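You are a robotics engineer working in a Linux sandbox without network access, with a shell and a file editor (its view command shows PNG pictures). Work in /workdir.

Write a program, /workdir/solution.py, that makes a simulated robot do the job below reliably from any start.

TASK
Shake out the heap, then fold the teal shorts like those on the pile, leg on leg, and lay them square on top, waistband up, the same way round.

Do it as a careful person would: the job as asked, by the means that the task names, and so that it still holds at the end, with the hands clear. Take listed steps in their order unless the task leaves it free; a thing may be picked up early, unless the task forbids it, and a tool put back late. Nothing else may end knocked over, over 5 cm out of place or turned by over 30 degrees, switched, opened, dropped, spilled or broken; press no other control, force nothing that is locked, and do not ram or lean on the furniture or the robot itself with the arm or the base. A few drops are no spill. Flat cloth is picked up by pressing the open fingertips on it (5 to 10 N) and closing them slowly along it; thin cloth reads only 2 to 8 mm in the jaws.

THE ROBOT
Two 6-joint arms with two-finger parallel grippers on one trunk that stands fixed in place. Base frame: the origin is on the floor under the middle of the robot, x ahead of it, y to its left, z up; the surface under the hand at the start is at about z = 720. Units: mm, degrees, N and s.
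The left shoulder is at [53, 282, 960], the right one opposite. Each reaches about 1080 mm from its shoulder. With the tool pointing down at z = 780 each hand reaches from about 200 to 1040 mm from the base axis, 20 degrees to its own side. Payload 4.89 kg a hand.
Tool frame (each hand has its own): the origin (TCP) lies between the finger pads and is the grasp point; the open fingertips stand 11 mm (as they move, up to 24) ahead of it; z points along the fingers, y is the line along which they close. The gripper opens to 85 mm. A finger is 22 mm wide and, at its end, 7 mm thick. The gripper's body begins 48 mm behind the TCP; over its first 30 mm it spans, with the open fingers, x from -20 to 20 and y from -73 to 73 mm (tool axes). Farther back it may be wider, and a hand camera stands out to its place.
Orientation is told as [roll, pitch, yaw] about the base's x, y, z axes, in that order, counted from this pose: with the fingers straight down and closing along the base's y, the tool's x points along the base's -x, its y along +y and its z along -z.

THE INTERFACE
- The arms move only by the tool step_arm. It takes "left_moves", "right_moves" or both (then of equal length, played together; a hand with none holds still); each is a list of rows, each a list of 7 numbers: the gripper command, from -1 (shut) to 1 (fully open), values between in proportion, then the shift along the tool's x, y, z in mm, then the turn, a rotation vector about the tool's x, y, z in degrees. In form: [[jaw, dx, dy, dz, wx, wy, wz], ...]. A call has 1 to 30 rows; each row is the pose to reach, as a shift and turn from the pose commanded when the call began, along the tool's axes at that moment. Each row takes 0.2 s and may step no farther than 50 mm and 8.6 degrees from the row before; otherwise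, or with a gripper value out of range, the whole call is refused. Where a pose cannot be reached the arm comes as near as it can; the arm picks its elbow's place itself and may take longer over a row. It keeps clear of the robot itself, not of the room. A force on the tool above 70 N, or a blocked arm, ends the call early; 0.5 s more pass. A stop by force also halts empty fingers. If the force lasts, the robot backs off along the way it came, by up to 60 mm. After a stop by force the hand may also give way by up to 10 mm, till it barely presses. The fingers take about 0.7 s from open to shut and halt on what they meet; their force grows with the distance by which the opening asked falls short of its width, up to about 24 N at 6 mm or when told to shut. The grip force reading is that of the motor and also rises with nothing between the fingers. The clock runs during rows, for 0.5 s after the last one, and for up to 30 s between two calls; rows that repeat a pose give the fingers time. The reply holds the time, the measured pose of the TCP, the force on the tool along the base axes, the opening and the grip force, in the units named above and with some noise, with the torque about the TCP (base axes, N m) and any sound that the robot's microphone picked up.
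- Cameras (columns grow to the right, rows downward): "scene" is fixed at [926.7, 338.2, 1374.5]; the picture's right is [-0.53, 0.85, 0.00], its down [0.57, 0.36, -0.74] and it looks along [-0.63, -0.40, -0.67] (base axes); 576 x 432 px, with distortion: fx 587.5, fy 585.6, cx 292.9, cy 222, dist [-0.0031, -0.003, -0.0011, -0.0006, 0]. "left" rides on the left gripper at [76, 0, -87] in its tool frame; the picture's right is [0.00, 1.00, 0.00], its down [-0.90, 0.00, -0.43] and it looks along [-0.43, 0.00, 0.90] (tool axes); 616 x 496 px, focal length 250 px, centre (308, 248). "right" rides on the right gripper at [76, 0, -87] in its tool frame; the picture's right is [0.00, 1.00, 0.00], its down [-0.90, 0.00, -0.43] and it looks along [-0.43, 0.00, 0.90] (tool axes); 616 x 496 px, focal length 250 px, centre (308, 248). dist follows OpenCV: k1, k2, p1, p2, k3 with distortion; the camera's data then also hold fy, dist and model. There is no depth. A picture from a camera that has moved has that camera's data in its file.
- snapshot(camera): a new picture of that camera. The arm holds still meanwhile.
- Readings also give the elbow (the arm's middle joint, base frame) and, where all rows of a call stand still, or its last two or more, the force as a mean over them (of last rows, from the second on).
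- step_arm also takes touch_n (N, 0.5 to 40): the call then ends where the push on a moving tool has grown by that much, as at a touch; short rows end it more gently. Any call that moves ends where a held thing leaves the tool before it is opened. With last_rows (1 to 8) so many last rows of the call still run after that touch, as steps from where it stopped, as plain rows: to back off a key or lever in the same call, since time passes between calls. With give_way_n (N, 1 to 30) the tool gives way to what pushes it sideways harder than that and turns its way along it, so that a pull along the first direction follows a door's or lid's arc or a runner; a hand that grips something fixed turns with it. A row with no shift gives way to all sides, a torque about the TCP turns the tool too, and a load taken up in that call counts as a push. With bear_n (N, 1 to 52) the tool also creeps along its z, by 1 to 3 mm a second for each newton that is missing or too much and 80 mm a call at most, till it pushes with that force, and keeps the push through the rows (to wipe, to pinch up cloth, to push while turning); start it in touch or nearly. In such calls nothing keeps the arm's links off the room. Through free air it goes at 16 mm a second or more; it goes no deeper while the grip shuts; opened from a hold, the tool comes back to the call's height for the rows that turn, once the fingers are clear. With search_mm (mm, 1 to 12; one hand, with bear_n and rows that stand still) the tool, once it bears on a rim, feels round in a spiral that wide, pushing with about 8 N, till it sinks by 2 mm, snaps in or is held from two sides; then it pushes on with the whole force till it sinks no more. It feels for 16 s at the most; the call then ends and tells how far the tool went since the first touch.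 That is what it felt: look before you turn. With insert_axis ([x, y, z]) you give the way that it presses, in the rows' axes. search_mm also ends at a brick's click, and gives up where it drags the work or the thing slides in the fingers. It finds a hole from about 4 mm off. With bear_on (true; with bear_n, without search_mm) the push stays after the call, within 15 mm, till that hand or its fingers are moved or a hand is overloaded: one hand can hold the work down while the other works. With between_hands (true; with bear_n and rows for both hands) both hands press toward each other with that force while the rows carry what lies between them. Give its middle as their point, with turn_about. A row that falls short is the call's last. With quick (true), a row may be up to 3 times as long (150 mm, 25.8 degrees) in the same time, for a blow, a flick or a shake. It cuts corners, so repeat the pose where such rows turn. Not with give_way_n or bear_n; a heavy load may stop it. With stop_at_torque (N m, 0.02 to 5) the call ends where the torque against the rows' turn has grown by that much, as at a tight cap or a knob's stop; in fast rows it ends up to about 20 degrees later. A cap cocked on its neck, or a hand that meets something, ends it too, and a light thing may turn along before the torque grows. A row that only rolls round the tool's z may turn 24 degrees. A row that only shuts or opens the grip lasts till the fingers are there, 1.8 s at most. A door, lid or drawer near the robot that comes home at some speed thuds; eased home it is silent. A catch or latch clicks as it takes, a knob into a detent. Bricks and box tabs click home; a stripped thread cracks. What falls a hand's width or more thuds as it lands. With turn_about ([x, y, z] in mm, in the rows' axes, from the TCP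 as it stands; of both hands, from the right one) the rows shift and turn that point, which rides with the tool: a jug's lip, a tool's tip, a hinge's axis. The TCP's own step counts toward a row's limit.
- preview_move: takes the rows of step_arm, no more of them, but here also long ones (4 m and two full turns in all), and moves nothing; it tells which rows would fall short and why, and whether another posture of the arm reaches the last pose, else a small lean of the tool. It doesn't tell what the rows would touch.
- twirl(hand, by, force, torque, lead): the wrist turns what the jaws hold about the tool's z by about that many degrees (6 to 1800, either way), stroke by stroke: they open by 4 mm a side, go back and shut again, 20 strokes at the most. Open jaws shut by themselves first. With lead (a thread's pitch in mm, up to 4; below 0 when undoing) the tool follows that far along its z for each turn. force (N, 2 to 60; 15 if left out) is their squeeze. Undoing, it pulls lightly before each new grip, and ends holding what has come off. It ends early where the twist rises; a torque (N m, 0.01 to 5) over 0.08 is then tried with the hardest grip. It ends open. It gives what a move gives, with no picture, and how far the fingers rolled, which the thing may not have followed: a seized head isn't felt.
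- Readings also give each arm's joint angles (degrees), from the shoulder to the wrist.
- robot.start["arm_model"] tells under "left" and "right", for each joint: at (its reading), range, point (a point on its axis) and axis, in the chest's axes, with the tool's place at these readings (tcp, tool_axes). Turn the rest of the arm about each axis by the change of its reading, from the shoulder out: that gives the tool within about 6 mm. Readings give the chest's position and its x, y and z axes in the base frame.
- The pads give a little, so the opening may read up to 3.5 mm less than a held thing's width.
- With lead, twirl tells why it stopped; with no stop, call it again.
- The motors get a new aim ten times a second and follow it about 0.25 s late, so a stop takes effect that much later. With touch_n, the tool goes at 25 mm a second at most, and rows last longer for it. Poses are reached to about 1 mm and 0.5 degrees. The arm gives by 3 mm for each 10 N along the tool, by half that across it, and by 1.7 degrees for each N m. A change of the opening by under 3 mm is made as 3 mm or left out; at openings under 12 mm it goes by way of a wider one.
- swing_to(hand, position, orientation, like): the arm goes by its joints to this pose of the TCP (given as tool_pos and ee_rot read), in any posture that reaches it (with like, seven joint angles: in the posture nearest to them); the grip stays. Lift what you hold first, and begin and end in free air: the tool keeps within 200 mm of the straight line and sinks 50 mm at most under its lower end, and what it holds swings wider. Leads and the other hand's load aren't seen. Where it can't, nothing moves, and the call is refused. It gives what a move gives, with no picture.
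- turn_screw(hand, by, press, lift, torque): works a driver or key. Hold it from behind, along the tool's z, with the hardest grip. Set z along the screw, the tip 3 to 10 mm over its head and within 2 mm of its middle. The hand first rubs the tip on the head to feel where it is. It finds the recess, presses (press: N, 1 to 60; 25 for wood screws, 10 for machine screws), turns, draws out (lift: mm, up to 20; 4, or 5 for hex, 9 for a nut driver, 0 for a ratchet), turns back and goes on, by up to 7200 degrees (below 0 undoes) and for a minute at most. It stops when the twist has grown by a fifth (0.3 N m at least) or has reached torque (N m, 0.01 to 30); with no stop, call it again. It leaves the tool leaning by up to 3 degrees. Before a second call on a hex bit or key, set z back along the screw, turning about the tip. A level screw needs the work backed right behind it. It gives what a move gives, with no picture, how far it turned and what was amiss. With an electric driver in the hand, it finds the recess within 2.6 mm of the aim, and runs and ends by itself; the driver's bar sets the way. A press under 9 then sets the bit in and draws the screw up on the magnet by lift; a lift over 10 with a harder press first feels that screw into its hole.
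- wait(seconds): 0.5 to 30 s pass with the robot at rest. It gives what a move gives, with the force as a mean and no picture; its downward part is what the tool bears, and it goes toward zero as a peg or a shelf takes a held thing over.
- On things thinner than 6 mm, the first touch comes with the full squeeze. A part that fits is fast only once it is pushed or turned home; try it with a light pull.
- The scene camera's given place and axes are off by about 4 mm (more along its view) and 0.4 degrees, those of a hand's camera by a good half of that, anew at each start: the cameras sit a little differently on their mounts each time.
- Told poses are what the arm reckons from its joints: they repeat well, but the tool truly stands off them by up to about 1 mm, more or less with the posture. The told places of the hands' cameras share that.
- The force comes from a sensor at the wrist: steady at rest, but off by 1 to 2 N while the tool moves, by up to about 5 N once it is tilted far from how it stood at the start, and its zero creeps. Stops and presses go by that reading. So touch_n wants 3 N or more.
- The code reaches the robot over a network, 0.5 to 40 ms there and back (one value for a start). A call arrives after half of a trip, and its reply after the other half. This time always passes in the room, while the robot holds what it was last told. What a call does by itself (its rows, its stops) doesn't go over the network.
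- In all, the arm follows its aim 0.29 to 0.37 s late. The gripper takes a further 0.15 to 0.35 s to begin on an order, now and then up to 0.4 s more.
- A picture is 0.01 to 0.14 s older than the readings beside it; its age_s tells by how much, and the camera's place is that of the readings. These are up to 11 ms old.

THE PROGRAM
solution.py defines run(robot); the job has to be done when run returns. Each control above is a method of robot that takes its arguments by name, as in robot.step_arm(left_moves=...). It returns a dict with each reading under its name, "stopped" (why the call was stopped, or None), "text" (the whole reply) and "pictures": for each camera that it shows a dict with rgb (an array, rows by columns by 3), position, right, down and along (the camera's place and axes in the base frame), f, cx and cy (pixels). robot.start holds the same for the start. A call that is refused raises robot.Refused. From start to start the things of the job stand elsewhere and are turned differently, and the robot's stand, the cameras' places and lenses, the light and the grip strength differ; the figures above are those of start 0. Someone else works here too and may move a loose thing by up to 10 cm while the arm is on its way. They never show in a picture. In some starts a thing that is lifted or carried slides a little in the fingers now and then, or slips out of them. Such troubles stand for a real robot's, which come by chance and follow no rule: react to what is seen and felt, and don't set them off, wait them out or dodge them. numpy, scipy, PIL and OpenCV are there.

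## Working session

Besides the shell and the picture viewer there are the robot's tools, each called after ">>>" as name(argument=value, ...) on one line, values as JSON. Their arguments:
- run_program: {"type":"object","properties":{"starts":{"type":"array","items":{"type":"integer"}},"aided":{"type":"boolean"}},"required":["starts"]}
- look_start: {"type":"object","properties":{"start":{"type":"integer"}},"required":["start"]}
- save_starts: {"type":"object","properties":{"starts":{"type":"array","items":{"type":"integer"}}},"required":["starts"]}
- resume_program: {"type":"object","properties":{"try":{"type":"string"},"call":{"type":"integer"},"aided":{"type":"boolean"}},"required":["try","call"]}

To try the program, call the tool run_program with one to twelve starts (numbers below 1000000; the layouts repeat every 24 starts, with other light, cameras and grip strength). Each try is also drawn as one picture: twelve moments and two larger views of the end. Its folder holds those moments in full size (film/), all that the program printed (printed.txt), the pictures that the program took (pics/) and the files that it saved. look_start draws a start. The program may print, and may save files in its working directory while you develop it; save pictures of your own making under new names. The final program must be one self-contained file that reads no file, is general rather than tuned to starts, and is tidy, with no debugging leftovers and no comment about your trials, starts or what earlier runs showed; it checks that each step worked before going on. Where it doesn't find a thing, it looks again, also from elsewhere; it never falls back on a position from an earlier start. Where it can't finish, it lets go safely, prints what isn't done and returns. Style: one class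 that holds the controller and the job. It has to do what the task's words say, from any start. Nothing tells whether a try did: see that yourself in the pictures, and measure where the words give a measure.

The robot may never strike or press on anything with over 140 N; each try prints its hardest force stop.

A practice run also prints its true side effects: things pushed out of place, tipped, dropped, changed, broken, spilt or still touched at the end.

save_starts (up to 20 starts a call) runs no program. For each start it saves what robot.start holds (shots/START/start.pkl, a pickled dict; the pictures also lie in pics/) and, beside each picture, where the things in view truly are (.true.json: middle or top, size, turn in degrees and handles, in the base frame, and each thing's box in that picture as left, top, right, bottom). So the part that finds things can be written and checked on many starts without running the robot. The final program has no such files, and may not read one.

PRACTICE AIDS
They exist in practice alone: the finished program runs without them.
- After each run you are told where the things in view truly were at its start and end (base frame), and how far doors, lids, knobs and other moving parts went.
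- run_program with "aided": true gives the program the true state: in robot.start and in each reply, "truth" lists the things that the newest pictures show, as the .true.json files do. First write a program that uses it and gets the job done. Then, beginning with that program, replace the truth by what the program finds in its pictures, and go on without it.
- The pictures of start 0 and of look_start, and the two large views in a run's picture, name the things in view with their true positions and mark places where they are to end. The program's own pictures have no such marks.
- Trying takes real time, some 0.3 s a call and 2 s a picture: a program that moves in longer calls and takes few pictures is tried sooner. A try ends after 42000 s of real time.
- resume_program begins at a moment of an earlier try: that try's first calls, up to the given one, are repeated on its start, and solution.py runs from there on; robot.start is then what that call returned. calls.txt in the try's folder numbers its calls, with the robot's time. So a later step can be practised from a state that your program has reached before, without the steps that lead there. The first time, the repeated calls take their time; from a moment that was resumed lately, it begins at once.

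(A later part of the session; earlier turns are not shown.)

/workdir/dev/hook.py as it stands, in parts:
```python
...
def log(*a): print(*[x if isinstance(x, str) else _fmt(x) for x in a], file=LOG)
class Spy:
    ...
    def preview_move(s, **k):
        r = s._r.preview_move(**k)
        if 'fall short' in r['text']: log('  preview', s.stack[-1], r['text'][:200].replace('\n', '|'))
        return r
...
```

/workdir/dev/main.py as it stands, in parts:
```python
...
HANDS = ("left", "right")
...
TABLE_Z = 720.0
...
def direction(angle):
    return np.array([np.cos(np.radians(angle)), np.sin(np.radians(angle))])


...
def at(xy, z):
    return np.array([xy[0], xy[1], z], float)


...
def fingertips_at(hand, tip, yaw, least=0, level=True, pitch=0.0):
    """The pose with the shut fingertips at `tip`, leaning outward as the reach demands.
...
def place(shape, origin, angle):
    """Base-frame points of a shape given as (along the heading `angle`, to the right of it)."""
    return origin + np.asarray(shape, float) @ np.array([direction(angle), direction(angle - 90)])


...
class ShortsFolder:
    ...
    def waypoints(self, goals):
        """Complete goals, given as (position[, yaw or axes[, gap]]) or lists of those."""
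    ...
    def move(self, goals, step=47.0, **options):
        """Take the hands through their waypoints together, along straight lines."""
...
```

```bash
cd /workdir; cat dev/hook.py; cat dev/x2.py; cat dev/mock.py; cat dev/dig.py; cat dev/lg.sh; cat dev/om.py; cat dev/zoom.py; cat dev/mont.py
```

```text
# ---- development hook
import pickle, time, traceback
CAP = 230
LOG = open('log.txt', 'w', buffering=1)
def _fmt(x):
    if isinstance(x, np.ndarray): return f'<{x.shape}>' if x.size > 8 else str(np.round(x).astype(int).tolist())
    if isinstance(x, dict): return '<pic>' if 'rgb' in x else '{' + ', '.join(f'{k}:{_fmt(v)}' for k, v in x.items()) + '}'
    if isinstance(x, (list, tuple)): return '(' + ', '.join(map(_fmt, x)) + ')'
    if isinstance(x, (float, np.floating)): return f'{x:.2f}' if abs(x) < 10 else f'{x:.0f}'
    return str(x)[:60]
def log(*a): print(*[x if isinstance(x, str) else _fmt(x) for x in a], file=LOG)
class Spy:
    def __init__(s, r): s._r = r; s.n = 0; s.t = r.start['t']; s.stack = ['']; s.calls = 0
    def __getattr__(s, k): return getattr(s._r, k)
    def step_arm(s, **k):
        if s.t - s._r.start['t'] > CAP: raise SystemError('time cap')
        r = s._r.step_arm(**k); s.t = r['t']; s.calls += 1
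        why = [l[:230] for l in r['text'].split('\n') if 'out of reach' in l]
        if why or r['stopped']: log('  !!', s.stack[-1], str(r['stopped']), *why)
        if 'bear_n' in k: log('  bear', *[f"{h[0]} {_fmt(np.array(r[h+'_tool_pos']))} F{_fmt(np.array(r[h+'_ft_force']))} w{r[h+'_width']}" for h in HANDS if h + '_moves' in k])
        return r
    def preview_move(s, **k):
        r = s._r.preview_move(**k)
        if 'fall short' in r['text']: log('  preview', s.stack[-1], r['text'][:200].replace('\n', '|'))
        return r
    def snapshot(s, camera):
        r = s._r.snapshot(camera=camera); s.n += 1
        tag = [x for x in s.stack if x != 'look'][-1]
        pickle.dump(dict(r['pictures'][camera], truth=r.get('truth')), open(f'snap_{s.n:02d}_{tag}_{camera}.pkl', 'wb'))
        T = [x for x in r.get('truth') or [] if x['name'].startswith('teal')]
        log(f'  snap {s.n} t={s.t:.1f}', *(['truth', str(np.array(T[0]['own_corners']).astype(int).tolist()), str(T[0]['lies_open']), str(T[0]['top_z'])] if T else []))
        return r
QUIET = {'adopt_measured_pose', 'rows', 'play', 'waypoints', 'move', 'can', 'first_possible', 'set_gap', 'lifted_axes', 'rest', 'look', 'viewpoint', 'cloth', 'pile_centre', 'hanging_point', 'from_side', 'side_views', 'upright_grip', 'grip_at', 'release', 'fit_pile', 'holds', 'work', 'check_hold', 'entry', 'fold_path', 'pile_path', 'pile_view', 'choose_bench', 'look_at_bench', 'pinch', 'find_heap', 'measure_table', 'between_hands', 'carry', 'find_pile'}
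def _wrap(job, spy, name):
    f = getattr(job, name)
    def g(*a, **k):
        spy.stack.append(name); t0 = spy.t
        try:
            r = f(*a, **k); log(f'{t0:.1f}-{spy.t:.1f}', name, '' if name in ('find_pile', 'measure_table') else a, '->', (r and {k: (v[0], round(np.degrees(np.arccos(min(1, -v[1][0][1][2, 2])))), round(yaw_of(v[1][0][1]))) for k, v in r.items()}) if name == 'plan_fold' else job.pile if name == 'find_pile' and r else r, *(['w', [job.reading[h + '_width'] for h in HANDS]] if name in ('shake', 'catch_lowest_corner', 'pick_up') else []))
            if name in ('survey',): log('  STATE', repr(dict(near=job.near and float(job.near), far=job.far and float(job.far), left_edge=job.left_edge and float(job.left_edge), pile=job.pile and (job.pile[0].round(1).tolist(), job.pile[1]), bench=None if job.bench is None else job.bench.round(1).tolist())))
            return r
        except Exception as e: log(f'{t0:.1f}-{spy.t:.1f}', name, 'RAISED', str(e)[:200]); raise
        finally: spy.stack.pop()
    setattr(job, name, g)
_fit = fit_shape
def fit_shape(shape, *a):
    r = _fit(shape, *a); log('  fit', 'FLAT' if shape is FLAT else 'HALF' if shape is HALF else 'FOLDED', r); return r
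def restore(job, st):
    job.near, job.far, job.left_edge = st['near'], st['far'], st['left_edge']; job.pile = (np.array(st['pile'][0]), st['pile'][1]); job.bench = np.array(st['bench'])
def dev_job(job): job.work()
def run(robot):
    spy = Spy(robot); job = ShortsFolder(spy)
    for name in vars(ShortsFolder):
        if not name.startswith('_') and name not in QUIET: _wrap(job, spy, name)
    try: dev_job(job)
    except Exception as e: log(traceback.format_exc()); print('EXC', str(e)[:100])
CAP = 235
def waist_variant(job, angle, corners, top, low):
    if top: job.pinch({h: job.grip_at(h, place([(-9, SIDE[h] * 17)], corners[h], angle)[0], angle - SIDE[h] * np.array([90, 70, 50])) for h in HANDS}, 50.0)
    else: job.pinch({h: job.grip_at(h, place([(-20, SIDE[h] * 8)], corners[h], angle)[0], angle - SIDE[h] * np.array([0, 20, 40])) for h in HANDS}, 55.0)
    yaw = 90 if top else 0; w = np.linalg.norm(corners['left'] - corners['right']) - (36 if top else 40)
    back = min(560, job.bench[0] - 270); ahead = min(110, 930 - job.bench[0])
    if low:
        job.carry([(130, w, 200), (300, w, 370), (440, w, 410), (back, w, 400), (back, w, 400), (back, w, 400)], yaw, 35)
    else:
        job.carry([(120, w, 200), (300, w, 590)], yaw); job.shake(HANDS, 2); job.carry([(back, w, 480)], yaw, 35)
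    job.carry([(back - 40, w, 400), (back - 370, w, 90), (-ahead, w, 20)], yaw, 40)
    job.release(HANDS)
def dev_job(job):
    spot = job.survey(); job.shake_out(spot); k = {1: 0, 2: 1, 4: 2, 5: 3, 6: 0, 7: 1, 8: 2, 9: 3, 11: 0, 14: 1, 15: 2, 16: 3}
    import os; k = int(round(job.robot.start['left_tool_pos'][0] + job.robot.start['right_tool_pos'][1])) % 4; n = 0; was = False
    while n < 2:
        cloth = job.look_at_bench(); waist = job.find_waist(cloth)
        if was or waist is None:
            if was: fit_shape(FLAT, cloth, job.bench + (100, 0), 0); n += 1
            if n < 2: job.take_both_legs(cloth)
            was = False
        else:
            v = (k + 3 * n) % 4 if k in (0, 2) else (k + n) % 4; log('VARIANT', 'top' if v & 1 else 'side', 'low' if v & 2 else 'shake')
            waist_variant(job, *waist[1:], v & 1, v & 2); was = True
"""dry run of solution.py: kinematics and crude pictures only"""
import sys,re,pickle,os,numpy as np,cv2
from scipy.spatial.transform import Rotation as Rot
os.makedirs('/tmp/mock',exist_ok=True); os.chdir('/tmp/mock'); sys.path.insert(0,'/workdir'); sys.dont_write_bytecode=True
import solution as M
PILES=eval(re.search(r'PILES = (.*)',open('/workdir/dev/base.py').read()).group(1)); PILES[19]=[335,-306,-83]
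TAB={0:(170,680),1:(364,582),2:(216,580),4:(116,535),5:(112,535),6:(268,585),7:(168,472),8:(116,530),9:(168,485),11:(168,513),12:(210,250),18:(300,930)}
rng=np.random.default_rng(0); TEX=cv2.GaussianBlur(rng.normal(0,1,(900,900)).astype(np.float32),(0,0),2.5)*0.9
class Refused(Exception): pass
class Robot:
    Refused=Refused
    def __init__(s,no):
        s.start=pickle.load(open(f'/workdir/shots/{no}/start.pkl','rb')); s.t=0; s.job=None
        px,py,yaw=PILES[no]; s.near,s.left=TAB.get(no,(px-230,py+940)); s.pile=(np.array([px,py])-M.place([(134,152)],0,yaw+90)[0],yaw+90)
        s.p={h:np.array(s.start[h+'_tool_pos'],float) for h in M.HANDS}; s.R={h:Rot.from_euler('xyz',s.start[h+'_ee_rot'],degrees=True).as_matrix()@M.tool(0) for h in M.HANDS}; s.j={h:1 for h in M.HANDS}
        s.state='heap'; s.heap=None; s.warn=[]; s.calls=0
    def stack(s):
        f=sys._getframe(); out=[]
        while f:
            out.append(f.f_code.co_name)
            if isinstance(f.f_locals.get('self'),M.ShortsFolder): s.job=f.f_locals['self']
            if f.f_code.co_name=='survey' and 'heap' in f.f_locals: s.heap=f.f_locals['heap']
            f=f.f_back
        return out
    def poses(s,h,rows): return [(s.p[h]+s.R[h]@r[1:4],s.R[h]@Rot.from_rotvec(r[4:],degrees=True).as_matrix(),r[0]) for r in rows]
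    def bad(s,h,p,R):
        o,u=M.span(h,p,R[:,:]); return np.hypot(o,u)>812 or (o<148 and u<250)
    def preview_move(s,**k):
        return {'text':'would fall short' if any(s.bad(h,p,R) for h in M.HANDS if h+'_moves' in k for p,R,_ in s.poses(h,k[h+'_moves'])) else 'ok'}
    def step_arm(s,**k):
        st=s.stack(); n={len(k[h+'_moves']) for h in M.HANDS if h+'_moves' in k}; assert len(n)==1 and max(n)<=30; s.t+=0.2*max(n)+0.5; q=3 if k.get('quick') else 1; s.calls+=1
        where=[x for x in st[1:] if x not in ('play','move','look','step_arm','g','<genexpr>','<listcomp>')][:2]
        for h in M.HANDS:
            for p,R,j in s.poses(h,k.get(h+'_moves',[])):
                assert -1<=j<=1 and np.linalg.norm(p-s.p[h])<=50*q and np.degrees(Rot.from_matrix(s.R[h].T@R).magnitude())<=8.6*q,(h,p,s.p[h])
                s.p[h],s.R[h],s.j[h]=p,R,j
                w=None
                if s.bad(h,p,R): w='reach'
                if (p+R@[76,0,-87])[2]<760 or (p+24*R[:,2])[2]<715: w='low'
                if w and not any(x[:3]==(w,h,where) for x in s.warn): s.warn.append((w,h,where,p.round().tolist(),np.round(M.span(h,p,R)).tolist()))
        for name,state in (('lay_by_ends','hem'),('lay_by_waist','flat'),('waist_variant','flat'),('fold_leg_on_leg','half'),('lay_on_pile','done'),('draw_leg_in','in')):
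            if name in st and 'release' in st: s.state=state
        if 'shake_and_trail' in st and 'shake' in st: s.L=360 if s.state!='trail' else 590; s.state='trail'
        r={'t':s.t,'stopped':None,'text':''}
        for h in M.HANDS:
            r[h+'_tool_pos']=s.p[h].tolist(); r[h+'_ee_rot']=Rot.from_matrix(s.R[h]@M.tool(0)).as_euler('xyz',degrees=True).tolist(); r[h+'_width']=max((s.j[h]+1)*42.5,2.5+(5 if 'lay_on_pile' in st else 0)); r[h+'_ft_force']=[0,0,0]
        return r
    def snapshot(s,camera):
        st=s.stack(); R=s.R[camera]; p=dict(position=s.p[camera]+R@[76,0,-87],right=R@[0,1,0],down=R@[-.902,0,-.431],along=R@[-.431,0,.902],f=250.,cx=308.,cy=248.,rgb=np.zeros((496,616,3)))
        v,u=np.indices((496,616)); d=p['along']+((u-308)/250)[...,None]*p['right']+((v-248)/250)[...,None]*p['down']
        hit=lambda z:(p['position']+d*((z-p['position'][2])/np.minimum(d[...,2],-1e-3))[...,None])[...,:2]
        X=hit(720); on=(X[...,0]>s.near)&(X[...,0]<s.near+800)&(X[...,1]<s.left)&(X[...,1]>s.left-1200); X=np.where(on[...,None],X,hit(0))
        t=cv2.remap(TEX,(X[...,0]/4%899).astype(np.float32),(X[...,1]/4%899).astype(np.float32),1); im=np.clip((1+t)[...,None]*np.array([180,130,85.])*np.where(on,1,.8)[...,None],0,255).astype(np.uint8)
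        def poly(Q,z,c):
            a,b,_=M.project(p,np.c_[Q,np.full(len(Q),z)]); cv2.fillPoly(im,[np.round(np.c_[a,b]*8).astype(np.int32)],c,shift=3)
        if np.all((np.c_[M.place(M.FOLDED,*s.pile),np.full(9,751)]-p['position'])@p['along']>20): poly(M.place(M.FOLDED,*s.pile),751,(190,190,195))
        T=(90,150,150); b=s.job.bench
        if s.state=='heap': poly(s.heap+np.array([M.direction(a)*115 for a in range(0,360,20)]),760,T)
        if s.state=='flat': poly(M.place(M.FLAT,b,0),726,T)
        if s.state=='in': poly(M.place(M.FLAT+np.c_[0*M.FLAT[:,0],np.where(M.FLAT[:,1]<-50,-M.FLAT[:,0]/465*np.clip(np.linalg.norm(b+(-465,303)-(60,-420))-990,60,190),0)],b,0),726,T)
        if s.state=='hem': poly(M.place(np.array([(0,183),(-50,186),(-420,300),(-290,0),(-420,-300),(-50,-186),(0,-183)]),b-(60,0),0),726,T)
        if s.state=='half' and not (s.j['left']<0 and s.j['right']<0): poly(M.place(M.HALF,b,0),730,T)
        if s.state=='done' and s.j['left']>-1: poly(M.place(M.FOLDED,*s.pile),770,T)
        if s.state=='trail':
            h=M.OTHER[camera]; poly(s.p[h][:2]+np.array([(0,0),(120,s.L-110),(10,s.L),(-120,s.L-110)])*[1,-M.SIDE[h]],730,T)
        p['rgb']=im; return {'pictures':{camera:p}}
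for no in map(int,sys.argv[1:]) if sys.argv[1:] else range(24):
    r=Robot(no); M.run(r); print(no,r.state,int(r.t),r.calls,r.job.bench.round(),*r.warn)
import re,glob,sys
V={}
for d in sorted(glob.glob(f'runs/{sys.argv[1]}_*')):
    out=[]; snap=None; v=None
    for l in open(d+'/log.txt'):
        m=re.match(r'  snap (\d+) t=(\d+)',l)
        if m: snap=int(m.group(1)); t=m.group(2)
        for k,n in ((' shake_out (','SO'),(' take_both_legs (','B'),(' lay_by_waist (','W'),(' draw_leg_in (','IN'),(' pull_hems (','P'),(' fold_leg_on_leg (','FOLD'),(' lay_on_pile (','PILE'),(' let_go (','|')):
            if k in l: out.append(n)
        if l.startswith('VARIANT'): v=l[8:-1]; out.append('<'+v+'>')
        m=re.match(r'  fit (\w+) .*, ([\d.]+)\)',l)
        if m: out.append(f'{m.group(1)[:2]}[{snap-1}:{m.group(2)}]'); V.setdefault(v,[]).append(f'{d}/snap_{snap-1:02d}_*')
        if 'find_waist' in l and '-> None' in l: out.append(f'({snap-1})')
        m=re.match(r'[\d.-]+ (\w+) RAISED (.*)',l)
        if m and (not out or not out[-1].startswith('!')): out.append('!'+m.group(1)+':'+m.group(2)[:45])
    print(d[9:],' '.join(out),'t',t)
open('/tmp/variants.txt','w').write(' '.join(x for v in sorted(V,key=str) for x in V[v])); print({v:len(x) for v,x in sorted(V.items(),key=str)})
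#!/bin/bash
# lg.sh run-prefix [regex]
for d in /workdir/runs/$1*; do echo "== $(basename $d)"; grep -E "${2:-RAISED|!!|preview|bear|catch_|find_waist|pick_up|survey|shake }" $d/log.txt | grep -v "^    \|File \|shake_out RAISED" | sed -E 's/\(<[^>]*>\)//; s/catch_lowest_corner/catch/; s/ -> None//' | cut -c1-${W:-170}; done
import sys,glob; sys.path.insert(0,'/workdir/dev')
from viz import *
# om.py cols res files...  ortho montage centred on the camera
cols=int(sys.argv[1]); res=float(sys.argv[2]); ims=[]
for f in sys.argv[3:]:
    p=load(f); c=p['position'][:2]
    T=[t for t in (p.get('truth') or []) if t['name'].startswith('teal')]
    if T: c=np.array(T[0]['centre'][:2])
    xr=(c[0]-380,c[0]+380); yr=(c[1]-400,c[1]+400)
    im=ortho(p,xr,yr,724,res,100)[:int(760/res),:int(800/res)].copy()
    for t in T:
        for n,q in zip(['O1','O2','W1','W2'],t['own_corners']):
            u=(int((yr[1]-q[1])/res),int((xr[1]-q[0])/res)); cv2.circle(im,u,3,(255,0,255),1); cv2.putText(im,n,(u[0]+4,u[1]),0,0.4,(255,0,255),1)
    cv2.putText(im,f.split('/')[-2][-7:]+' '+f.split('/')[-1][5:-4],(30,28),0,0.5,(255,255,255),1); ims.append(im)
while len(ims)%cols: ims.append(np.zeros_like(ims[0]))
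cv2.imwrite('/workdir/pics/m.png',np.vstack([np.hstack(ims[i:i+cols]) for i in range(0,len(ims),cols)]))
import sys; sys.path.insert(0,'/workdir/dev')
from viz import *
# zoom.py cols half res  file:x:y ...
cols=int(sys.argv[1]); H=float(sys.argv[2]); res=float(sys.argv[3]); ims=[]
import glob
for a in sys.argv[4:]:
    f,x,y=a.split(':'); f=glob.glob(f)[0]; p=load(f); x=float(x); y=float(y); n=int(2*H/res)
    im=ortho(p,(x-H,x+H),(y-H,y+H),726,res,100)[:n,:n].copy()
    for t in [t for t in (p.get('truth') or []) if t['name'].startswith('teal')]:
        for k,q in zip(['O1','O2','W1','W2'],t['own_corners']):
            u=(int((y+H-q[1])/res),int((x+H-q[0])/res)); cv2.circle(im,u,3,(255,0,255),1); cv2.putText(im,k,(u[0]+4,u[1]),0,0.4,(255,0,255),1)
    cv2.putText(im,f.split('/')[-2][-7:]+' '+f.split('/')[-1][5:7],(30,28),0,0.5,(255,255,255),1); ims.append(im)
while len(ims)%cols: ims.append(np.zeros_like(ims[0]))
cv2.imwrite('/workdir/pics/m.png',np.vstack([np.hstack(ims[i:i+cols]) for i in range(0,len(ims),cols)]))
import sys, cv2, numpy as np, os
# usage: mont.py out cols scale files...
out=sys.argv[1]; cols=int(sys.argv[2]); sc=float(sys.argv[3]); fs=sys.argv[4:]
ims=[]
for f in fs:
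    im=cv2.imread(f)
    if not ims: W,H=int(im.shape[1]*sc),int(im.shape[0]*sc)
    k=min(W/im.shape[1],H/im.shape[0])
    im=cv2.resize(im,None,fx=k,fy=k,interpolation=cv2.INTER_AREA if k<1 else cv2.INTER_CUBIC)[:H,:W]
    c=np.zeros((H,W,3),np.uint8); c[:im.shape[0],:im.shape[1]]=im
    t=os.path.basename(f)[:-4]
    if len(set(os.path.dirname(x) for x in fs))>1: t=f.split('/')[1]+' '+t
    cv2.putText(c,t,(3,14),0,0.45,(0,0,0),3); cv2.putText(c,t,(3,14),0,0.45,(0,255,255),1); ims.append(c)
while len(ims)%cols: ims.append(np.zeros_like(ims[0]))
cv2.imwrite(out,np.vstack([np.hstack(ims[i:i+cols]) for i in range(0,len(ims),cols)]))
```

```bash
cd /workdir; sed -n 300,490p dev/main.py
```

```text
    def set_gap(self, hands, gap):
        self.move({hand: (self.position[hand], self.axes[hand], gap) for hand in hands})

    def holds(self, hand):
        return self.gap[hand] == 0 and self.reading[hand + "_width"] > 0.35

    def check_hold(self, hands):
        if not all(self.holds(hand) for hand in hands):
            raise RuntimeError("there is no cloth between the fingers")

    def pinch(self, spots, gap, z=TABLE_Z):
        """Press the fingertips on flat cloth, at (xy, axes) for each hand, and shut them."""
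        def above(height):
            return {hand: (at(xy, z + height) - 17 * axes[:, 2], axes, gap) for hand, (xy, axes) in spots.items()}

        self.move({hand: [above(75)[hand], above(28)[hand], above(9)[hand]] for hand in spots})
        self.play({hand: [(self.position[hand], self.axes[hand], width) for width in (gap, gap, 0.0)]
                   for hand in spots}, bear_n=7.5)
        self.check_hold(spots)

    def shake(self, hands, times=3, stroke=(0, 0, -145)):
        if min(self.reading[hand + "_tool_pos"][2] for hand in hands) < TABLE_Z + 400:
            raise RuntimeError("the hands are too low to shake")
        self.play({hand: [(self.position[hand] + shift, self.axes[hand], 0.0) for shift in (stroke, 0) * times]
                   for hand in hands}, quick=True)
        self.check_hold(hands)

    def release(self, hands, gap=50.0):
        """Open the fingers and draw them up out of the cloth."""
        self.set_gap(hands, gap)
        self.move({hand: (self.position[hand] + 110 * UP, self.lifted_axes(hand, 110)) for hand in hands})

    def lifted_axes(self, hand, rise):
        """The present tool axes, or ones that lean more where those can't be kept that much higher."""
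        position, axes = self.position[hand] + rise * UP, self.axes[hand]
        return axes if within_reach(hand, position, axes) else leaning(hand, position, yaw_of(axes))

    def rest(self, hand):
        """A pose beside the work area and out of the other camera's way."""
        y = self.bench[1] + 420 if hand == "left" else self.bench[1] - 520
        return np.array([480.0, y, TABLE_Z + 400]), 0.0, OPEN

    def let_go(self):
        """Put down on the bench whatever the hands still hold, and take them out of the way."""
        holders = [hand for hand in HANDS if self.holds(hand)]
        spots = {hand: self.bench + (-LENGTH / 2, SIDE[hand] * 110) for hand in holders}
        steps = (
            lambda: self.move({hand: (self.position[hand] + 120 * UP, self.lifted_axes(hand, 120),
                                      0.0 if hand in holders else 50.0) for hand in HANDS}, step=25),
            lambda: self.move({hand: [(at(spots[hand], TABLE_Z + height), 0.0) for height in (450, 450, 120)]
                               if hand in holders else self.rest(hand) for hand in HANDS}),
            lambda: self.release(HANDS, OPEN),
            lambda: self.move({hand: self.rest(hand) for hand in HANDS}))
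        for step in steps:
            try:
                step()
            except (RuntimeError, self.robot.Refused) as trouble:
                print("While letting go:", trouble)

    # ------------------------------------------------------------------ seeing

    def look(self, goals, *cameras):
        """Move, come to rest and take a picture with each of these hands."""
        self.move({hand: path + path[-1:] for hand, path in self.waypoints(goals).items()})
        return [self.robot.snapshot(camera=hand)["pictures"][hand] for hand in cameras]

    @staticmethod
    def viewpoint(hand, target, distance, yaw=0.0):
        """A pose that has `target` in the middle of the camera's clear field, as nearly from above as may be."""
        toward = heading(target - ARM_AXIS[hand])
        for lean in range(0, 50, 3):
            axes = tool(yaw, lean, toward)
            sight = axes @ np.array([-0.08, 0.0, 1.0])
            position = at(target, TABLE_Z) - distance * sight - axes @ CAMERA_IN_TOOL
            if np.hypot(*span(hand, position, axes)) < 770:
                break
        return position, axes, OPEN

    def cloth(self, picture, z=TABLE_Z + 6):
        """The table's points that the shorts cover in this picture."""
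        points = grid(self.bench - (200, 0), 700, 2)
        score, seen = sample(picture, tealness(picture), points, z)
        on_table = ((points[..., 0] > self.near - 30) & (points[..., 0] < self.far + 30)
                    & (points[..., 1] < self.left_edge + 30))
        cloth = points[binary_fill_holes(largest((score > 0) & seen & on_table))]
        if len(cloth) < 2000:
            raise RuntimeError("the shorts are out of sight")
        return cloth

    def look_at_bench(self, offset=0.0, distance=640):
        """The cloth on the bench as the left camera sees it, while the right one checks on the pile."""
        views = {"left": self.viewpoint("left", self.bench - (LENGTH / 2 + 50, offset), distance), "right": self.pile_view()}
        left, right = self.look(views, *HANDS)
        self.find_pile([right], self.pile_centre(), 400, self.pile[1] + np.arange(-30, 31, 10))
        return self.cloth(left)

    def pile_view(self):
        return self.viewpoint("right", self.pile_centre(), 500)

    def find_heap(self):
        """Roughly where the heap lies: from the first pictures, else by looking around."""
        points = grid((620, 0), 560, 8)

        def spot(pictures):
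            for name, picture in pictures.items():
                column, row, seen = project(picture, np.dstack([points, np.full(points.shape[:2], TABLE_Z + 45)]))
                teal = cv2.remap(tealness(picture), column, row, cv2.INTER_LINEAR, borderValue=-1) > 0
                patch = largest(teal & (points[..., 0] > 250) & (seen | (name == "scene")))
                if patch.sum() * 64 > 12000:
                    return points[patch].mean(0)

        heap = spot(self.robot.start["pictures"])
        for x in (520, 760):
            if heap is None:
                views = {hand: self.viewpoint(hand, np.array([x, SIDE[hand] * 300]), 600) for hand in HANDS}
                heap = spot(dict(zip(HANDS, self.look(views, *HANDS))))
        if heap is None:
            raise RuntimeError("the teal shorts were not found")
        return heap

    def measure_table(self, first, second, inside):
        """The table's edges: only its top looks the same from two places."""
        points = grid((700, inside[1] + 300), 700, 4)
        slopes, usable = [], points[..., 1] > inside[1] + 100
        for picture in (first, second):
            shade, seen = sample(picture, log_colour(picture).mean(-1), points, TABLE_Z)
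            slope = np.stack(np.gradient(cv2.GaussianBlur(shade, (0, 0), 0.9)), -1)
            slopes.append(slope / (np.linalg.norm(slope, axis=-1, keepdims=True) + 0.003))
            usable &= seen
        same = (slopes[0] * slopes[1] - 0.23 * (slopes[0] ** 2 + slopes[1] ** 2)).sum(-1) * usable - 0.001
        xs, ys = points[:, 0, 0], points[0, :, 1]
        middle = np.searchsorted(xs, inside[0])
        along = np.cumsum(same[:, ys < inside[1] + 380].sum(1))
        near, far = np.argmin(along[:middle]), middle + np.argmax(along[middle:])
        left = np.argmax(np.cumsum(same[near:far].sum(0)))
        self.near, self.far, self.left_edge = max(xs[near] + 5, SHELF_X), xs[far] - 5, ys[left] - 12
        return self.far - self.near > LENGTH + 100 and self.left_edge > inside[1] + 150

    def fit_pile(self, pictures, centre, reach, angles, cell):
        """The best (match, corner, heading) of a folded pair's outline on the grey in the pictures."""
        points = grid(centre, reach, cell)
        votes, views = np.zeros((2, *points.shape[:2]), np.float32)
        for picture in pictures:
            colour, seen = sample(picture, log_colour(picture), points, PILE_Z)
            teal = sample(picture, tealness(picture), points, PILE_Z)[0] > -0.03
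            seen &= cv2.dilate(teal.astype(np.uint8), np.ones((5, 5), np.uint8)) == 0
            warmth, light = colour[..., 0] - colour[..., 2], colour[..., 1]
            if seen.any():
                wood = np.percentile(warmth[seen], 80)
                grey = np.minimum((wood - 0.42 - warmth) / 0.15, (light - np.median(light[seen]) + 0.35) / 0.2)
                votes += np.clip(grey, -1, 1) * seen
                views += seen
        votes /= np.maximum(views, 1)
        window, best = grid((0, 0), 240, cell), (-1.0, None, None)
        for angle in angles:
            corner = -place([(130, 145)], 0, angle)[0]
            inner = fill(place(FOLDED, corner, angle), window).astype(np.uint8)
            rim = cv2.distanceTransform(1 - inner, cv2.DIST_L2, 3) * cell < 25
            body = cv2.distanceTransform(inner, cv2.DIST_L2, 3) * cell > 25
            weights = np.where(inner, np.where(body, 0.3, 1.0), -1.0 * rim).astype(np.float32)
            match = cv2.matchTemplate(votes, weights / abs(weights).sum(), cv2.TM_CCORR)
            row, column = np.unravel_index(np.argmax(match), match.shape)
            if match[row, column] > best[0]:
                best = float(match[row, column]), points[row, column] + 240 + corner, float(angle)
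        return best

    def find_pile(self, pictures, centre, reach, angles):
        """Update the pile's pose (the corner where its folds meet, the heading of its waistband) if it shows."""
        _, corner, angle = self.fit_pile(pictures, centre, reach, angles, 8)
        centre = place([(130, 145)], corner, angle)[0]
        match, corner, angle = self.fit_pile(pictures, centre, 260, angle + np.arange(-6, 6.1, 1), 2)
        if match > 0.6:
            self.pile = corner, wrap(angle)
        return match > 0.6

    def pile_centre(self):
        return place([(130, 145)], *self.pile)[0]

    def survey(self):
        """Find the heap, the table and the pile, and choose where to lay the shorts flat."""
        heap = self.find_heap()
        for shift in (0, -110, 110):
            lefts, rights = zip(*(self.look(
                {"left": self.viewpoint("left", np.array([x + shift, heap[1] + 350 + y]), 620, -90),
                 "right": self.viewpoint("right", np.array([x + shift - 120, heap[1] - 420 + y]), 600)}, *HANDS)
                for x, y in ((540, 0), (680, 110))))
            if self.measure_table(*lefts, heap) and self.find_pile(rights, heap - (130, 330), 560, range(0, 360, 10)):
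                self.choose_bench()
                return heap
        raise RuntimeError("the table or the pile was not found")
```

View /workdir/start0/pics/000_scene.png

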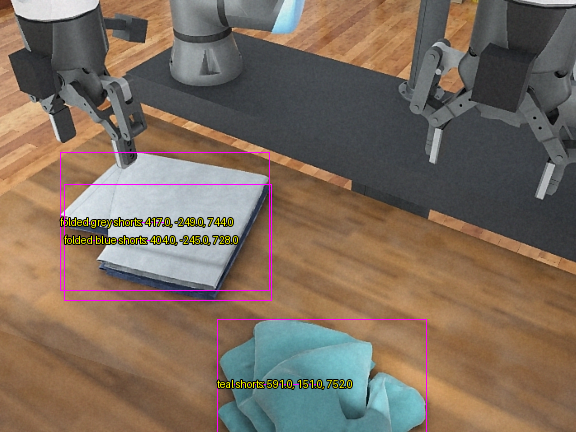

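```bash
cd /workdir; sed -n 490,515p dev/main.py; cat dev/viz.py; ls runs | tail -30; ls runs/020*start16* | head -50
```

```text
    def choose_bench(self):
        """Set where the middle of the waist is to lie: beside the pile, with the legs toward the robot."""
        beside_pile = place(FOLDED, *self.pile)[:, 1].max() + HEM + 35
        y = max(min(beside_pile + 15, 200), beside_pile, min(60, self.left_edge - HEM - 50))
        self.bench = np.array([min(max(self.near + LENGTH + 70, 815), self.far - 45), y], float)

    # ------------------------------------------------------------------ shaking out

    def pick_up(self, hand, spot):
        """Take hold of the top of the heap, with as few layers as may be."""
        for _ in range(3):
            goals = {hand: self.viewpoint(hand, spot, 520), OTHER[hand]: self.rest(OTHER[hand])}
            cloth = self.cloth(*self.look(goals, hand), TABLE_Z + 40)
            moved = np.linalg.norm(cloth.mean(0) - spot)
            spot = cloth[np.argmin(np.linalg.norm(cloth - cloth.mean(0), axis=1))]
            if moved < 80:
                break
        above = at(spot, TABLE_Z + 170), 0.0
        for height in (82, 58, None):
            self.move({hand: [(*above, OPEN), (at(spot, TABLE_Z + (height or 70)), 0.0, OPEN if height else 60.0)]})
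            if height:
                self.set_gap([hand], 0.0)
            else:
                self.move({hand: (at(spot, TABLE_Z + 10), 0.0)}, touch_n=4)
                self.play({hand: [(self.position[hand], self.axes[hand], gap) for gap in (60.0, 60.0, 0.0)]}, bear_n=6)
import numpy as np, cv2, pickle, json
def load(f):
    if f.endswith('.pkl'): return pickle.load(open(f,'rb'))
    p=json.load(open(f[:-4]+'.json')); p={k:(np.array(v) if isinstance(v,list) else v) for k,v in p.items()}
    p['rgb']=cv2.imread(f)[:,:,::-1].copy(); return p
def proj(p,P):
    d=P-p['position']; z=d@p['along']; x=d@p['right']/z; y=d@p['down']/z
    if 'dist' in p:
        k1,k2,p1,p2,k3=p['dist']; r2=x*x+y*y; k=1+k1*r2+k2*r2**2+k3*r2**3
        x,y=x*k+2*p1*x*y+p2*(r2+2*x*x),y*k+p1*(r2+2*y*y)+2*p2*x*y
    return np.stack([p['cx']+p['f']*x,p['cy']+p.get('fy',p['f'])*y],-1)
def ortho(p,xr,yr,z,res=1.0,grid=100):
    """up = +x, left = +y (as seen from above, robot at bottom)"""
    xs=np.arange(xr[1],xr[0],-res); ys=np.arange(yr[1],yr[0],-res)
    P=np.stack([*np.meshgrid(xs,ys,indexing='ij'),np.full((len(xs),len(ys)),z)],-1)
    uv=proj(p,P).astype(np.float32)
    im=cv2.remap(p['rgb'],uv[...,0],uv[...,1],cv2.INTER_CUBIC)[:,:,::-1].copy()
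    if grid:
        for x in np.arange(np.ceil(xr[0]/grid)*grid,xr[1],grid):
            for y in np.arange(np.ceil(yr[0]/grid)*grid,yr[1],grid):
                cv2.drawMarker(im,(int((yr[1]-y)/res),int((xr[1]-x)/res)),(0,0,255),cv2.MARKER_CROSS,6)
            cv2.putText(im,str(int(x)),(0,int((xr[1]-x)/res)),0,0.4,(0,255,255),1)
        for y in np.arange(np.ceil(yr[0]/grid)*grid,yr[1],grid): cv2.putText(im,str(int(y)),(int((yr[1]-y)/res),10),0,0.4,(0,255,255),1)
    return im
016_start43
016_start45
016_start46
017_start1
017_start2
017_start4
017_start6
017_start7
017_start9
018_start0
018_start12
018_start18
018_start2
018_start22
018_start4
018_start6
018_start7
019_start2
020_start1
020_start11
020_start14
020_start15
020_start16
020_start2
020_start4
020_start5
020_start6
020_start7
020_start8
020_start9
calls.txt
film
film.png
log.txt
pics
printed.txt
snap_01_survey_left.pkl
snap_02_survey_right.pkl
snap_03_survey_left.pkl
snap_04_survey_right.pkl
snap_05_pick_up_left.pkl
snap_06_far_tip_right.pkl
snap_07_far_tip_right.pkl
snap_08__left.pkl
snap_09__right.pkl
snap_10__left.pkl
snap_11__right.pkl
snap_12__left.pkl
snap_13__right.pkl
snap_14__left.pkl
snap_15__right.pkl
solution.py
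```

```bash
cd /workdir; python3 dev/dig.py 020; grep -h STATE runs/0{17,18,19,20}*/log.txt | sort -u | cut -c1-200; grep PILES dev/base.py | head -1
```

```text
start1 SO (8) B (10) B (12) B <top shake> (16) FL[16:297] !take_both_legs:zero-size array to reduction operation maximu t 189
start11 SO (8) B <top shake> FL[12:17] B <side low> FL[16:19] t 191
start14 SO (8) B (10) B (12) B (14) B (16) B (18) !lay_by_ends:time cap t 222
start15 SO (8) B (10) B <top low> FL[14:16] B <side shake> FL[18:18] t 224
start16 SO <top shake> FL[10:89] B <side low> FL[14:83] t 162
start2 SO (8) B <top shake> FL[12:23] B <side low> FL[16:33] t 197
start4 SO (8) B (10) B <side shake> t 142
start5 SO (9) B <top low> t 140
start6 SO (8) B (10) B (12) B (14) !lay_by_ends:stopped in row 24 (right hand): the held thin t 170
start7 SO (8) B (10) B <top low> FL[14:19] B <side shake> FL[18:47] t 215
start8 SO <side shake> t 86
start9 SO (8) B (10) B <side low> FL[14:89] !pinch_tips:stopped in row 16 (right hand): the force on  t 180
{'side low': 4, 'side shake': 2, 'top low': 2, 'top shake': 4}
  STATE {'near': 160.0, 'far': 895.0, 'left_edge': 526.3513513513514, 'pile': ([175.7, -280.6], 0.0), 'bench': None}
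  STATE {'near': 160.0, 'far': 895.0, 'left_edge': 526.3513513513514, 'pile': ([175.7, -280.6], 0.0), 'bench': [815.0, 75.4]}
  STATE {'near': 160.0, 'far': 899.0, 'left_edge': 526.3513513513514, 'pile': ([175.7, -280.6], 0.0), 'bench': [815.0, 75.4]}
  STATE {'near': 160.0, 'far': 899.0, 'left_edge': 526.3513513513514, 'pile': ([177.7, -282.6], 0.0), 'bench': [815.0, 73.4]}
  STATE {'near': 160.0, 'far': 911.0, 'left_edge': 523.8792184724689, 'pile': ([213.5, -244.4], -4.0), 'bench': [815.0, 108.6]}
  STATE {'near': 160.0, 'far': 911.0, 'left_edge': 524.0805369127517, 'pile': ([233.6, -252.7], -1.0), 'bench': [815.0, 100.3]}
  STATE {'near': 160.0, 'far': 951.0, 'left_edge': 527.1030741410489, 'pile': ([265.4, -211.7], -1.0), 'bench': [815.0, 141.3]}
  STATE {'near': 160.0, 'far': 959.0, 'left_edge': 669.2903225806451, 'pile': ([241.0, -140.3], 15.0), 'bench': [815.0, 269.4]}
  STATE {'near': 160.0, 'far': 963.0, 'left_edge': 477.7225225225225, 'pile': ([312.2, -249.1], -11.0), 'bench': None}
  STATE {'near': 160.0, 'far': 963.0, 'left_edge': 477.7225225225225, 'pile': ([312.2, -249.1], -11.0), 'bench': [815.0, 103.9]}
  STATE {'near': 160.0, 'far': 971.0, 'left_edge': 483.55254237288136, 'pile': ([236.3, -286.1], 2.0), 'bench': [815.0, 79.2]}
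  STATE {'near': 160.0, 'far': 971.0, 'left_edge': 483.55254237288136, 'pile': ([238.8, -283.7], 1.0), 'bench': None}
  STATE {'near': 160.0, 'far': 971.0, 'left_edge': 483.55254237288136, 'pile': ([238.8, -283.7], 1.0), 'bench': [815.0, 76.9]}
  STATE {'near': 205.0, 'far': 999.0, 'left_edge': 515.2851711026616, 'pile': ([340.3, -241.3], -10.0), 'bench': [815.0, 111.7]}
  STATE {'near': 213.0, 'far': 1011.0, 'left_edge': 614.5230769230769, 'pile': ([291.8, -223.9], 4.0), 'bench': [815.0, 150.6]}
  STATE {'near': 225.0, 'far': 1003.0, 'left_edge': 580.6712643678161, 'pile': ([317.1, -247.8], 8.0), 'bench': None}
  STATE {'near': 225.0, 'far': 1003.0, 'left_edge': 580.6712643678161, 'pile': ([317.1, -247.8], 8.0), 'bench': [815.0, 145.2]}
  STATE {'near': 225.0, 'far': 1015.0, 'left_edge': 227.4675540765391, 'pile': ([295.7, -579.3], 14.0), 'bench': [815.0, -125.5]}
  STATE {'near': 225.0, 'far': 999.0, 'left_edge': 580.6712643678161, 'pile': ([317.1, -247.8], 8.0), 'bench': [815.0, 145.2]}
  STATE {'near': 233.0, 'far': 1019.0, 'left_edge': 677.1869918699188, 'pile': ([305.3, -173.2], 4.0), 'bench': [815.0, 200.0]}
  STATE {'near': 265.0, 'far': 1071.0, 'left_edge': 585.193929173693, 'pile': ([343.9, -232.6], 10.0), 'bench': None}
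  STATE {'near': 265.0, 'far': 1071.0, 'left_edge': 585.193929173693, 'pile': ([343.9, -232.6], 10.0), 'bench': [815.0, 169.6]}
  STATE {'near': 269.0, 'far': 1071.0, 'left_edge': 581.193929173693, 'pile': ([343.9, -232.6], 10.0), 'bench': [815.0, 169.6]}
  STATE {'near': 317.0, 'far': 1115.0, 'left_edge': 924.561403508772, 'pile': ([426.9, 86.2], -3.0), 'bench': [852.0, 424.2]}
  STATE {'near': 369.0, 'far': 1179.0, 'left_edge': 584.9602543720191, 'pile': ([488.6, -245.5], -9.0), 'bench': None}
  STATE {'near': 369.0, 'far': 1179.0, 'left_edge': 584.9602543720191, 'pile': ([488.6, -245.5], -9.0), 'bench': [904.0, 107.5]}
  STATE {'near': 369.0, 'far': 1203.0, 'left_edge': 584.9602543720191, 'pile': ([488.6, -245.5], -9.0), 'bench': [904.0, 107.5]}
  STATE {'near': 413.0, 'far': 1219.0, 'left_edge': 532.6795096322242, 'pile': ([516.3, -233.3], 3.0), 'bench': [948.0, 136.6]}
PILES = {0: [417.0, -249.0, -74.0], 1: [599.0, -413.0, -98.0], 2: [473.0, -381.0, -81.0], 3: [409.0, -184.0, -85.0], 4: [309.0, -432.0, -89.0], 5: [339.0, -402.0, -93.0], 6: [501.0, -356.0, -79.0], 7: [373.0, -434.0, -88.0], 8: [366.0, -404.0, -91.0], 9: [417.0, -421.0, -101.0], 10: [366.0, -259.0, -76.0], 11: [393.0, -359.0, -90.0], 12: [463.0, -694.0, -75.0], 13: [468.0, -489.0, -100.0], 14: [447.0, -318.0, -86.0], 15: [447.0, -411.0, -99.0], 16: [439.0, -367.0, -85.0], 17: [484.0, -373.0, -89.0], 18: [554.0, -70.0, -92.0], 20: [338.0, -301.0, -96.0], 21: [470.0, -293.0, -75.0], 22: [660.0, -373.0, -87.0], 23: [366.0, -304.0, -93.0], 19: [300, -270, -85]}
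```

```bash
cd /workdir; grep -h "preview" runs/018_start{2,12,0}/log.txt | cut -c1-260 | head -12; grep -h "plan_fold" runs/018*/log.txt | cut -c1-200 | head; grep -h -i "fall short" -r runs/016*/printed.txt runs/016*/log.txt 2>/dev/null | head -5 | cut -c1-400
```

```text
  preview plan_fold left hand would fall short: row 7 (row 7: the arm would meet the other arm; short by 30.0 mm and 0.0 degrees; another posture of the arm reaches the last pose)|right hand would fall short: row 5, 6, 7
  preview plan_fold left hand would fall short: row 8 (row 8: the arm would meet the other arm; short by 20.0 mm and 0.0 degrees; another posture of the arm reaches the last pose)|right hand would fall short: row 5, 6, 7
  preview plan_fold left hand would fall short: row 2 (row 2: the arm would meet the other arm; short by 37.0 mm and 0.0 degrees; another posture of the arm reaches the last pose)|right hand would fall short: row 2 (row 
  preview plan_fold left hand would fall short: row 7 (row 7: the arm would meet the other arm; short by 46.0 mm and 0.0 degrees; another posture of the arm reaches the last pose)|right hand would fall short: row 7 (row 
  preview plan_fold left hand would fall short: row 2, 8 (row 2: the arm would meet the other arm; short by 14.0 mm and 0.0 degrees; another posture of the arm reaches the last pose)|right hand would fall short: row 2, 5
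  preview plan_fold left hand would fall short: row 2 (row 2: the arm would meet the other arm; short by 20.0 mm and 0.0 degrees; another posture of the arm reaches the last pose)|right hand would fall short: row 2 (row 
  preview plan_fold left hand would fall short: row 7 (row 7: the arm would meet the other arm; short by 54.0 mm and 0.0 degrees; another posture of the arm reaches the last pose)|right hand would fall short: row 5, 6, 7
  preview plan_fold left hand would fall short: row 8 (row 8: the arm would meet the other arm; short by 21.0 mm and 0.0 degrees; another posture of the arm reaches the last pose)|right hand would fall short: row 5, 6, 7
  preview plan_fold left hand would fall short: row 2 (row 2: the arm would meet the other arm; short by 35.0 mm and 0.0 degrees; another posture of the arm reaches the last pose)|right hand would fall short: row 2 (row 
  preview plan_fold left hand would fall short: row 7 (row 7: the arm would meet the other arm; short by 46.0 mm and 0.0 degrees; another posture of the arm reaches the last pose)|right hand would fall short: row 6, 7 (r
  preview plan_fold left hand would fall short: row 9 (row 9: the arm would meet the other arm; short by 50.0 mm and 0.0 degrees; another posture of the arm reaches the last pose)|right hand would fall short: row 2, 5, 6
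  preview plan_fold right hand would fall short: row 2 (row 2: the arm would meet the other arm; short by 144.0 mm and 0.0 degrees; another posture of the arm reaches the last pose)
  preview plan_fold left hand would fall short: row 8, 9, 10, 11, 12 (row 8: the arm would meet the other arm; short by 84.0 mm and 0.0 degrees; another posture of the arm reaches the last pose)|right
  preview plan_fold left hand would fall short: row 8, 9, 10, 11 (row 8: the arm would meet the other arm; short by 70.0 mm and 0.0 degrees; no clear posture reaches the last pose from here; it does w
  preview plan_fold left hand would fall short: row 8, 9, 10, 11, 12 (row 8: the arm would meet the other arm; short by 9.0 mm and 0.0 degrees; no clear posture reaches the last pose from here; it doe
118.2-118.2 plan_fold (<(53610, 2)>, -0.29) -> None
  preview plan_fold left hand would fall short: row 7, 8, 9, 10, 11, 12 (row 7: the arm would meet the other arm; short by 35.0 mm and 0.0 degrees; another posture of the arm reaches the last pose)|ri
  preview plan_fold left hand would fall short: row 8, 9, 10 (row 8: the arm would meet the other arm; short by 72.0 mm and 0.0 degrees; no clear posture reaches the last pose from here; it does with 
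  preview plan_fold left hand would fall short: row 8, 9, 10, 11, 12 (row 8: the arm would meet the other arm; short by 35.0 mm and 0.0 degrees; no clear posture reaches the last pose from here; it do
135.4-135.4 plan_fold (<(52086, 2)>, -0.29) -> None
  preview plan_fold left hand would fall short: row 8, 9, 10, 11 (row 8: the arm would meet the other arm; short by 82.0 mm and 0.0 degrees; another posture of the arm reaches the last pose)|right han
  preview plan_fold left hand would fall short: row 8, 9, 10, 11 (row 8: the arm would meet the other arm; short by 70.0 mm and 0.0 degrees; no clear posture reaches the last pose from here; it does w
```

```bash
cd /workdir; cp dev/main.py dev/main_v2.py; cat > dev/x3.py <<'EOF'
def fold_path2(hand, source, target, angle, down, skew, least, amp, lead):
    along, inside = 25 - skew * 0.2, 8 + skew * 0.1
    turn = -down * skew
    start = place([(-down * along, inside)], source, angle)[0]
    end = place([(-down * along, -inside)], target, angle)[0] + 14 * direction(angle + 90 - turn)
    path = []
    for part in np.linspace(0, 1, 10):
        phase = np.pi * part + lead * np.sin(np.pi * part)
        height = 18 + 0.27 * np.linalg.norm(end - start) * np.sin(phase)
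        tip = at(start + (end - start) * (1 - np.cos(phase)) / 2, TABLE_Z + height)
        path.append(fingertips_at(hand, tip, angle + turn * np.cos(phase), int(least + amp * np.sin(phase)), level=part == 0))
    return start, path
def lean_of(a): return round(np.degrees(np.arccos(min(1, -a[2, 2]))))
def dev_job(job):
    import re
    job.near, job.far, job.left_edge = 160, 1300, 900; job.pile = (np.array([300., -260]), 0)
    job.move({'left': ((700, 330, 1000), 0., 55.), 'right': ((400, -300, 900), 0., 55.)})
    for b in [(780, 75), (815, 145), (815, 200), (800, 270), (880, 110), (930, 135), (815, -125), (780, 0)]:
        b = np.array(b, float); W = (b + (0, 183), b - (0, 183), 0, 1); H = (b + (-465, 303), b + (-465, -303), 0, -1)
        for swap in ((0, 1) if b[1] < 50 else (0,)):
          wh, hh = HANDS[::-1] if swap else HANDS
          for skew, least in ((0, 0), (30, 15), (55, 25)):
            out = []
            for wl in (0, 25):
              for amp, lead in ((0, 0), (30, 0), (45, 0), (30, .35)):
                plan = {wh: fold_path2(wh, *W, 0, wl, 0, 0), hh: fold_path2(hh, *H, skew, least if not swap else 0, amp, lead)}
                g = {}
                for h, (_, path) in plan.items():
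                    p, a = path[0]
                    g[h] = [(p + (0, 0, 80) if h == 'left' else np.array([p[0], -300, 900]), a, 55.), (p + (0, 0, 55), a, 55.)] + path
                t = job.robot._r.preview_move(**job.rows(job.waypoints(g)))['text']
                rows = sorted({int(x) for m in re.findall(r'fall short: row ([\d, ]+)', t) for x in re.findall(r'\d+', m)})
                out.append('ok' if not rows else ('A' if 'other arm' in t else 'R') + f'{rows[0]}-{rows[-1]}')
            log(b, 'swap' if swap else '', f'skew{skew} least{least}', 'leans', *[f'{lean_of(p[0][1])}/{lean_of(p[-1][1])}' for _, p in plan.values()], '|', *out[:4], '|', *out[4:])
EOF
cat dev/main.py dev/hook.py dev/x3.py > solution.py
```

```text
(no output)
```

>>> run_program(starts=[2], aided=true)

```text
start 2: the program ran to its end; ended at 5 s after 241 calls; force stops 0; side effects: none; picture: runs/021_start2/film.png
truly, at the start (base frame, mm): teal shorts middle [632.0, 52.0, 752.0], its own corners (two of the hem, then the upper outer ends) [[652.0, 97.0, 721.0], [541.0, 110.0, 721.0], [502.0, 1.0, 725.0], [633.0, -48.0, 723.0]], the middle of its top edge [550.0, 43.0, 721.0], 18% lying open; folded grey shorts middle [473.0, -381.0, 744.0], turned -81.0 degrees; folded blue shorts middle [464.0, -381.0, 728.0], turned -82.0 degrees
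truly, at the end (base frame, mm): teal shorts middle [632.0, 52.0, 752.0], its own corners (two of the hem, then the upper outer ends) [[652.0, 97.0, 721.0], [541.0, 110.0, 721.0], [502.0, 1.0, 725.0], [633.0, -48.0, 723.0]], the middle of its top edge [550.0, 43.0, 721.0], 18% lying open; folded grey shorts middle [473.0, -381.0, 744.0], turned -81.0 degrees; folded blue shorts middle [464.0, -381.0, 728.0], turned -82.0 degrees
```

```bash
cd /workdir; cat runs/021*/log.txt
```

```text
[780, 75]  skew0 least0 leans 25/25 0/0 | A6-7 ok ok ok | ok ok ok ok
[780, 75]  skew30 least15 leans 25/25 15/15 | A2-7 A2-12 A2-12 A2-12 | ok R10-12 R9-12 R9-12
[780, 75]  skew55 least25 leans 25/25 25/25 | R11-12 R9-12 R9-12 R8-12 | R11-12 R9-12 R9-12 R8-12
[815, 145]  skew0 least0 leans 25/25 15/0 | A2-7 A2-7 A2-2 A2-7 | A7-7 ok ok ok
[815, 145]  skew30 least15 leans 25/25 15/15 | A2-8 A2-2 A2-2 A2-2 | ok ok ok ok
[815, 145]  skew55 least25 leans 25/25 25/25 | A6-7 ok ok ok | ok ok ok ok
[815, 200]  skew0 least0 leans 25/25 69/0 | A1-6 A1-6 A1-6 A1-6 | A1-8 A1-5 A1-5 A1-5
[815, 200]  skew30 least15 leans 25/25 21/15 | A2-9 A2-2 A2-2 A2-2 | A2-7 A2-2 A2-2 A2-2
[815, 200]  skew55 least25 leans 25/25 25/25 | A2-9 A2-2 A2-2 A2-2 | ok ok ok ok
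[800, 270]  skew0 least0 leans 25/25 69/0 | A1-6 A1-6 A1-6 A1-6 | A1-9 A1-5 A1-5 A1-6
[800, 270]  skew30 least15 leans 25/25 69/15 | R1-8 R1-6 R1-5 R1-5 | A1-8 R1-5 R1-4 R1-5
[800, 270]  skew55 least25 leans 25/25 37/25 | R1-12 R1-12 R1-12 R1-12 | R1-12 R1-12 R1-12 R1-12
[880, 110]  skew0 least0 leans 25/25 9/0 | A2-7 A2-7 A2-7 A2-7 | A5-6 ok ok ok
[880, 110]  skew30 least15 leans 25/25 15/15 | A2-7 A2-6 A2-2 A2-6 | A6-8 ok ok ok
[880, 110]  skew55 least25 leans 25/25 25/25 | A5-7 ok ok ok | ok ok ok ok
[930, 135]  skew0 least0 leans 25/25 39/0 | A2-7 A2-7 A2-8 A2-7 | A5-6 A6-8 ok A5-7
[930, 135]  skew30 least15 leans 25/25 15/15 | A2-8 A2-7 A2-7 A2-7 | A6-8 ok ok ok
[930, 135]  skew55 least25 leans 25/25 25/25 | A2-7 A2-6 A2-3 A2-6 | A5-8 ok ok ok
[815, -125]  skew0 least0 leans 25/31 0/0 | A2-6 A2-6 A2-10 A2-5 | ok ok R8-10 ok
[815, -125]  skew30 least15 leans 25/31 15/15 | A2-2 A2-10 A2-12 A2-9 | ok R8-10 R7-12 R7-9
[815, -125]  skew55 least25 leans 25/31 25/25 | ok R8-9 R7-12 R7-8 | ok R8-9 R7-12 R7-8
[815, -125] swap skew0 least0 leans 25/25 0/0 | A8-12 A10-12 ok A8-12 | A9-10 ok ok ok
[815, -125] swap skew30 least15 leans 25/25 0/0 | A8-12 A10-12 ok A8-10 | A9-10 ok ok ok
[815, -125] swap skew55 least25 leans 25/25 0/0 | A8-12 A10-12 ok A8-10 | A9-10 ok ok ok
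[780, 0]  skew0 least0 leans 25/25 0/0 | A5-7 ok R9-9 ok | ok ok R9-9 ok
[780, 0]  skew30 least15 leans 25/25 15/15 | A2-6 A2-10 A2-10 A2-10 | ok R9-10 R8-10 R8-10
[780, 0]  skew55 least25 leans 25/25 25/25 | ok R9-10 R8-12 R8-12 | ok R9-10 R8-12 R8-12
[780, 0] swap skew0 least0 leans 25/25 0/0 | A9-12 ok R6-7 ok | ok ok R6-7 ok
[780, 0] swap skew30 least15 leans 25/25 0/0 | A9-12 ok R6-7 ok | ok ok R6-7 ok
[780, 0] swap skew55 least25 leans 25/25 0/0 | A9-12 ok R6-7 ok | ok ok R6-7 ok
```

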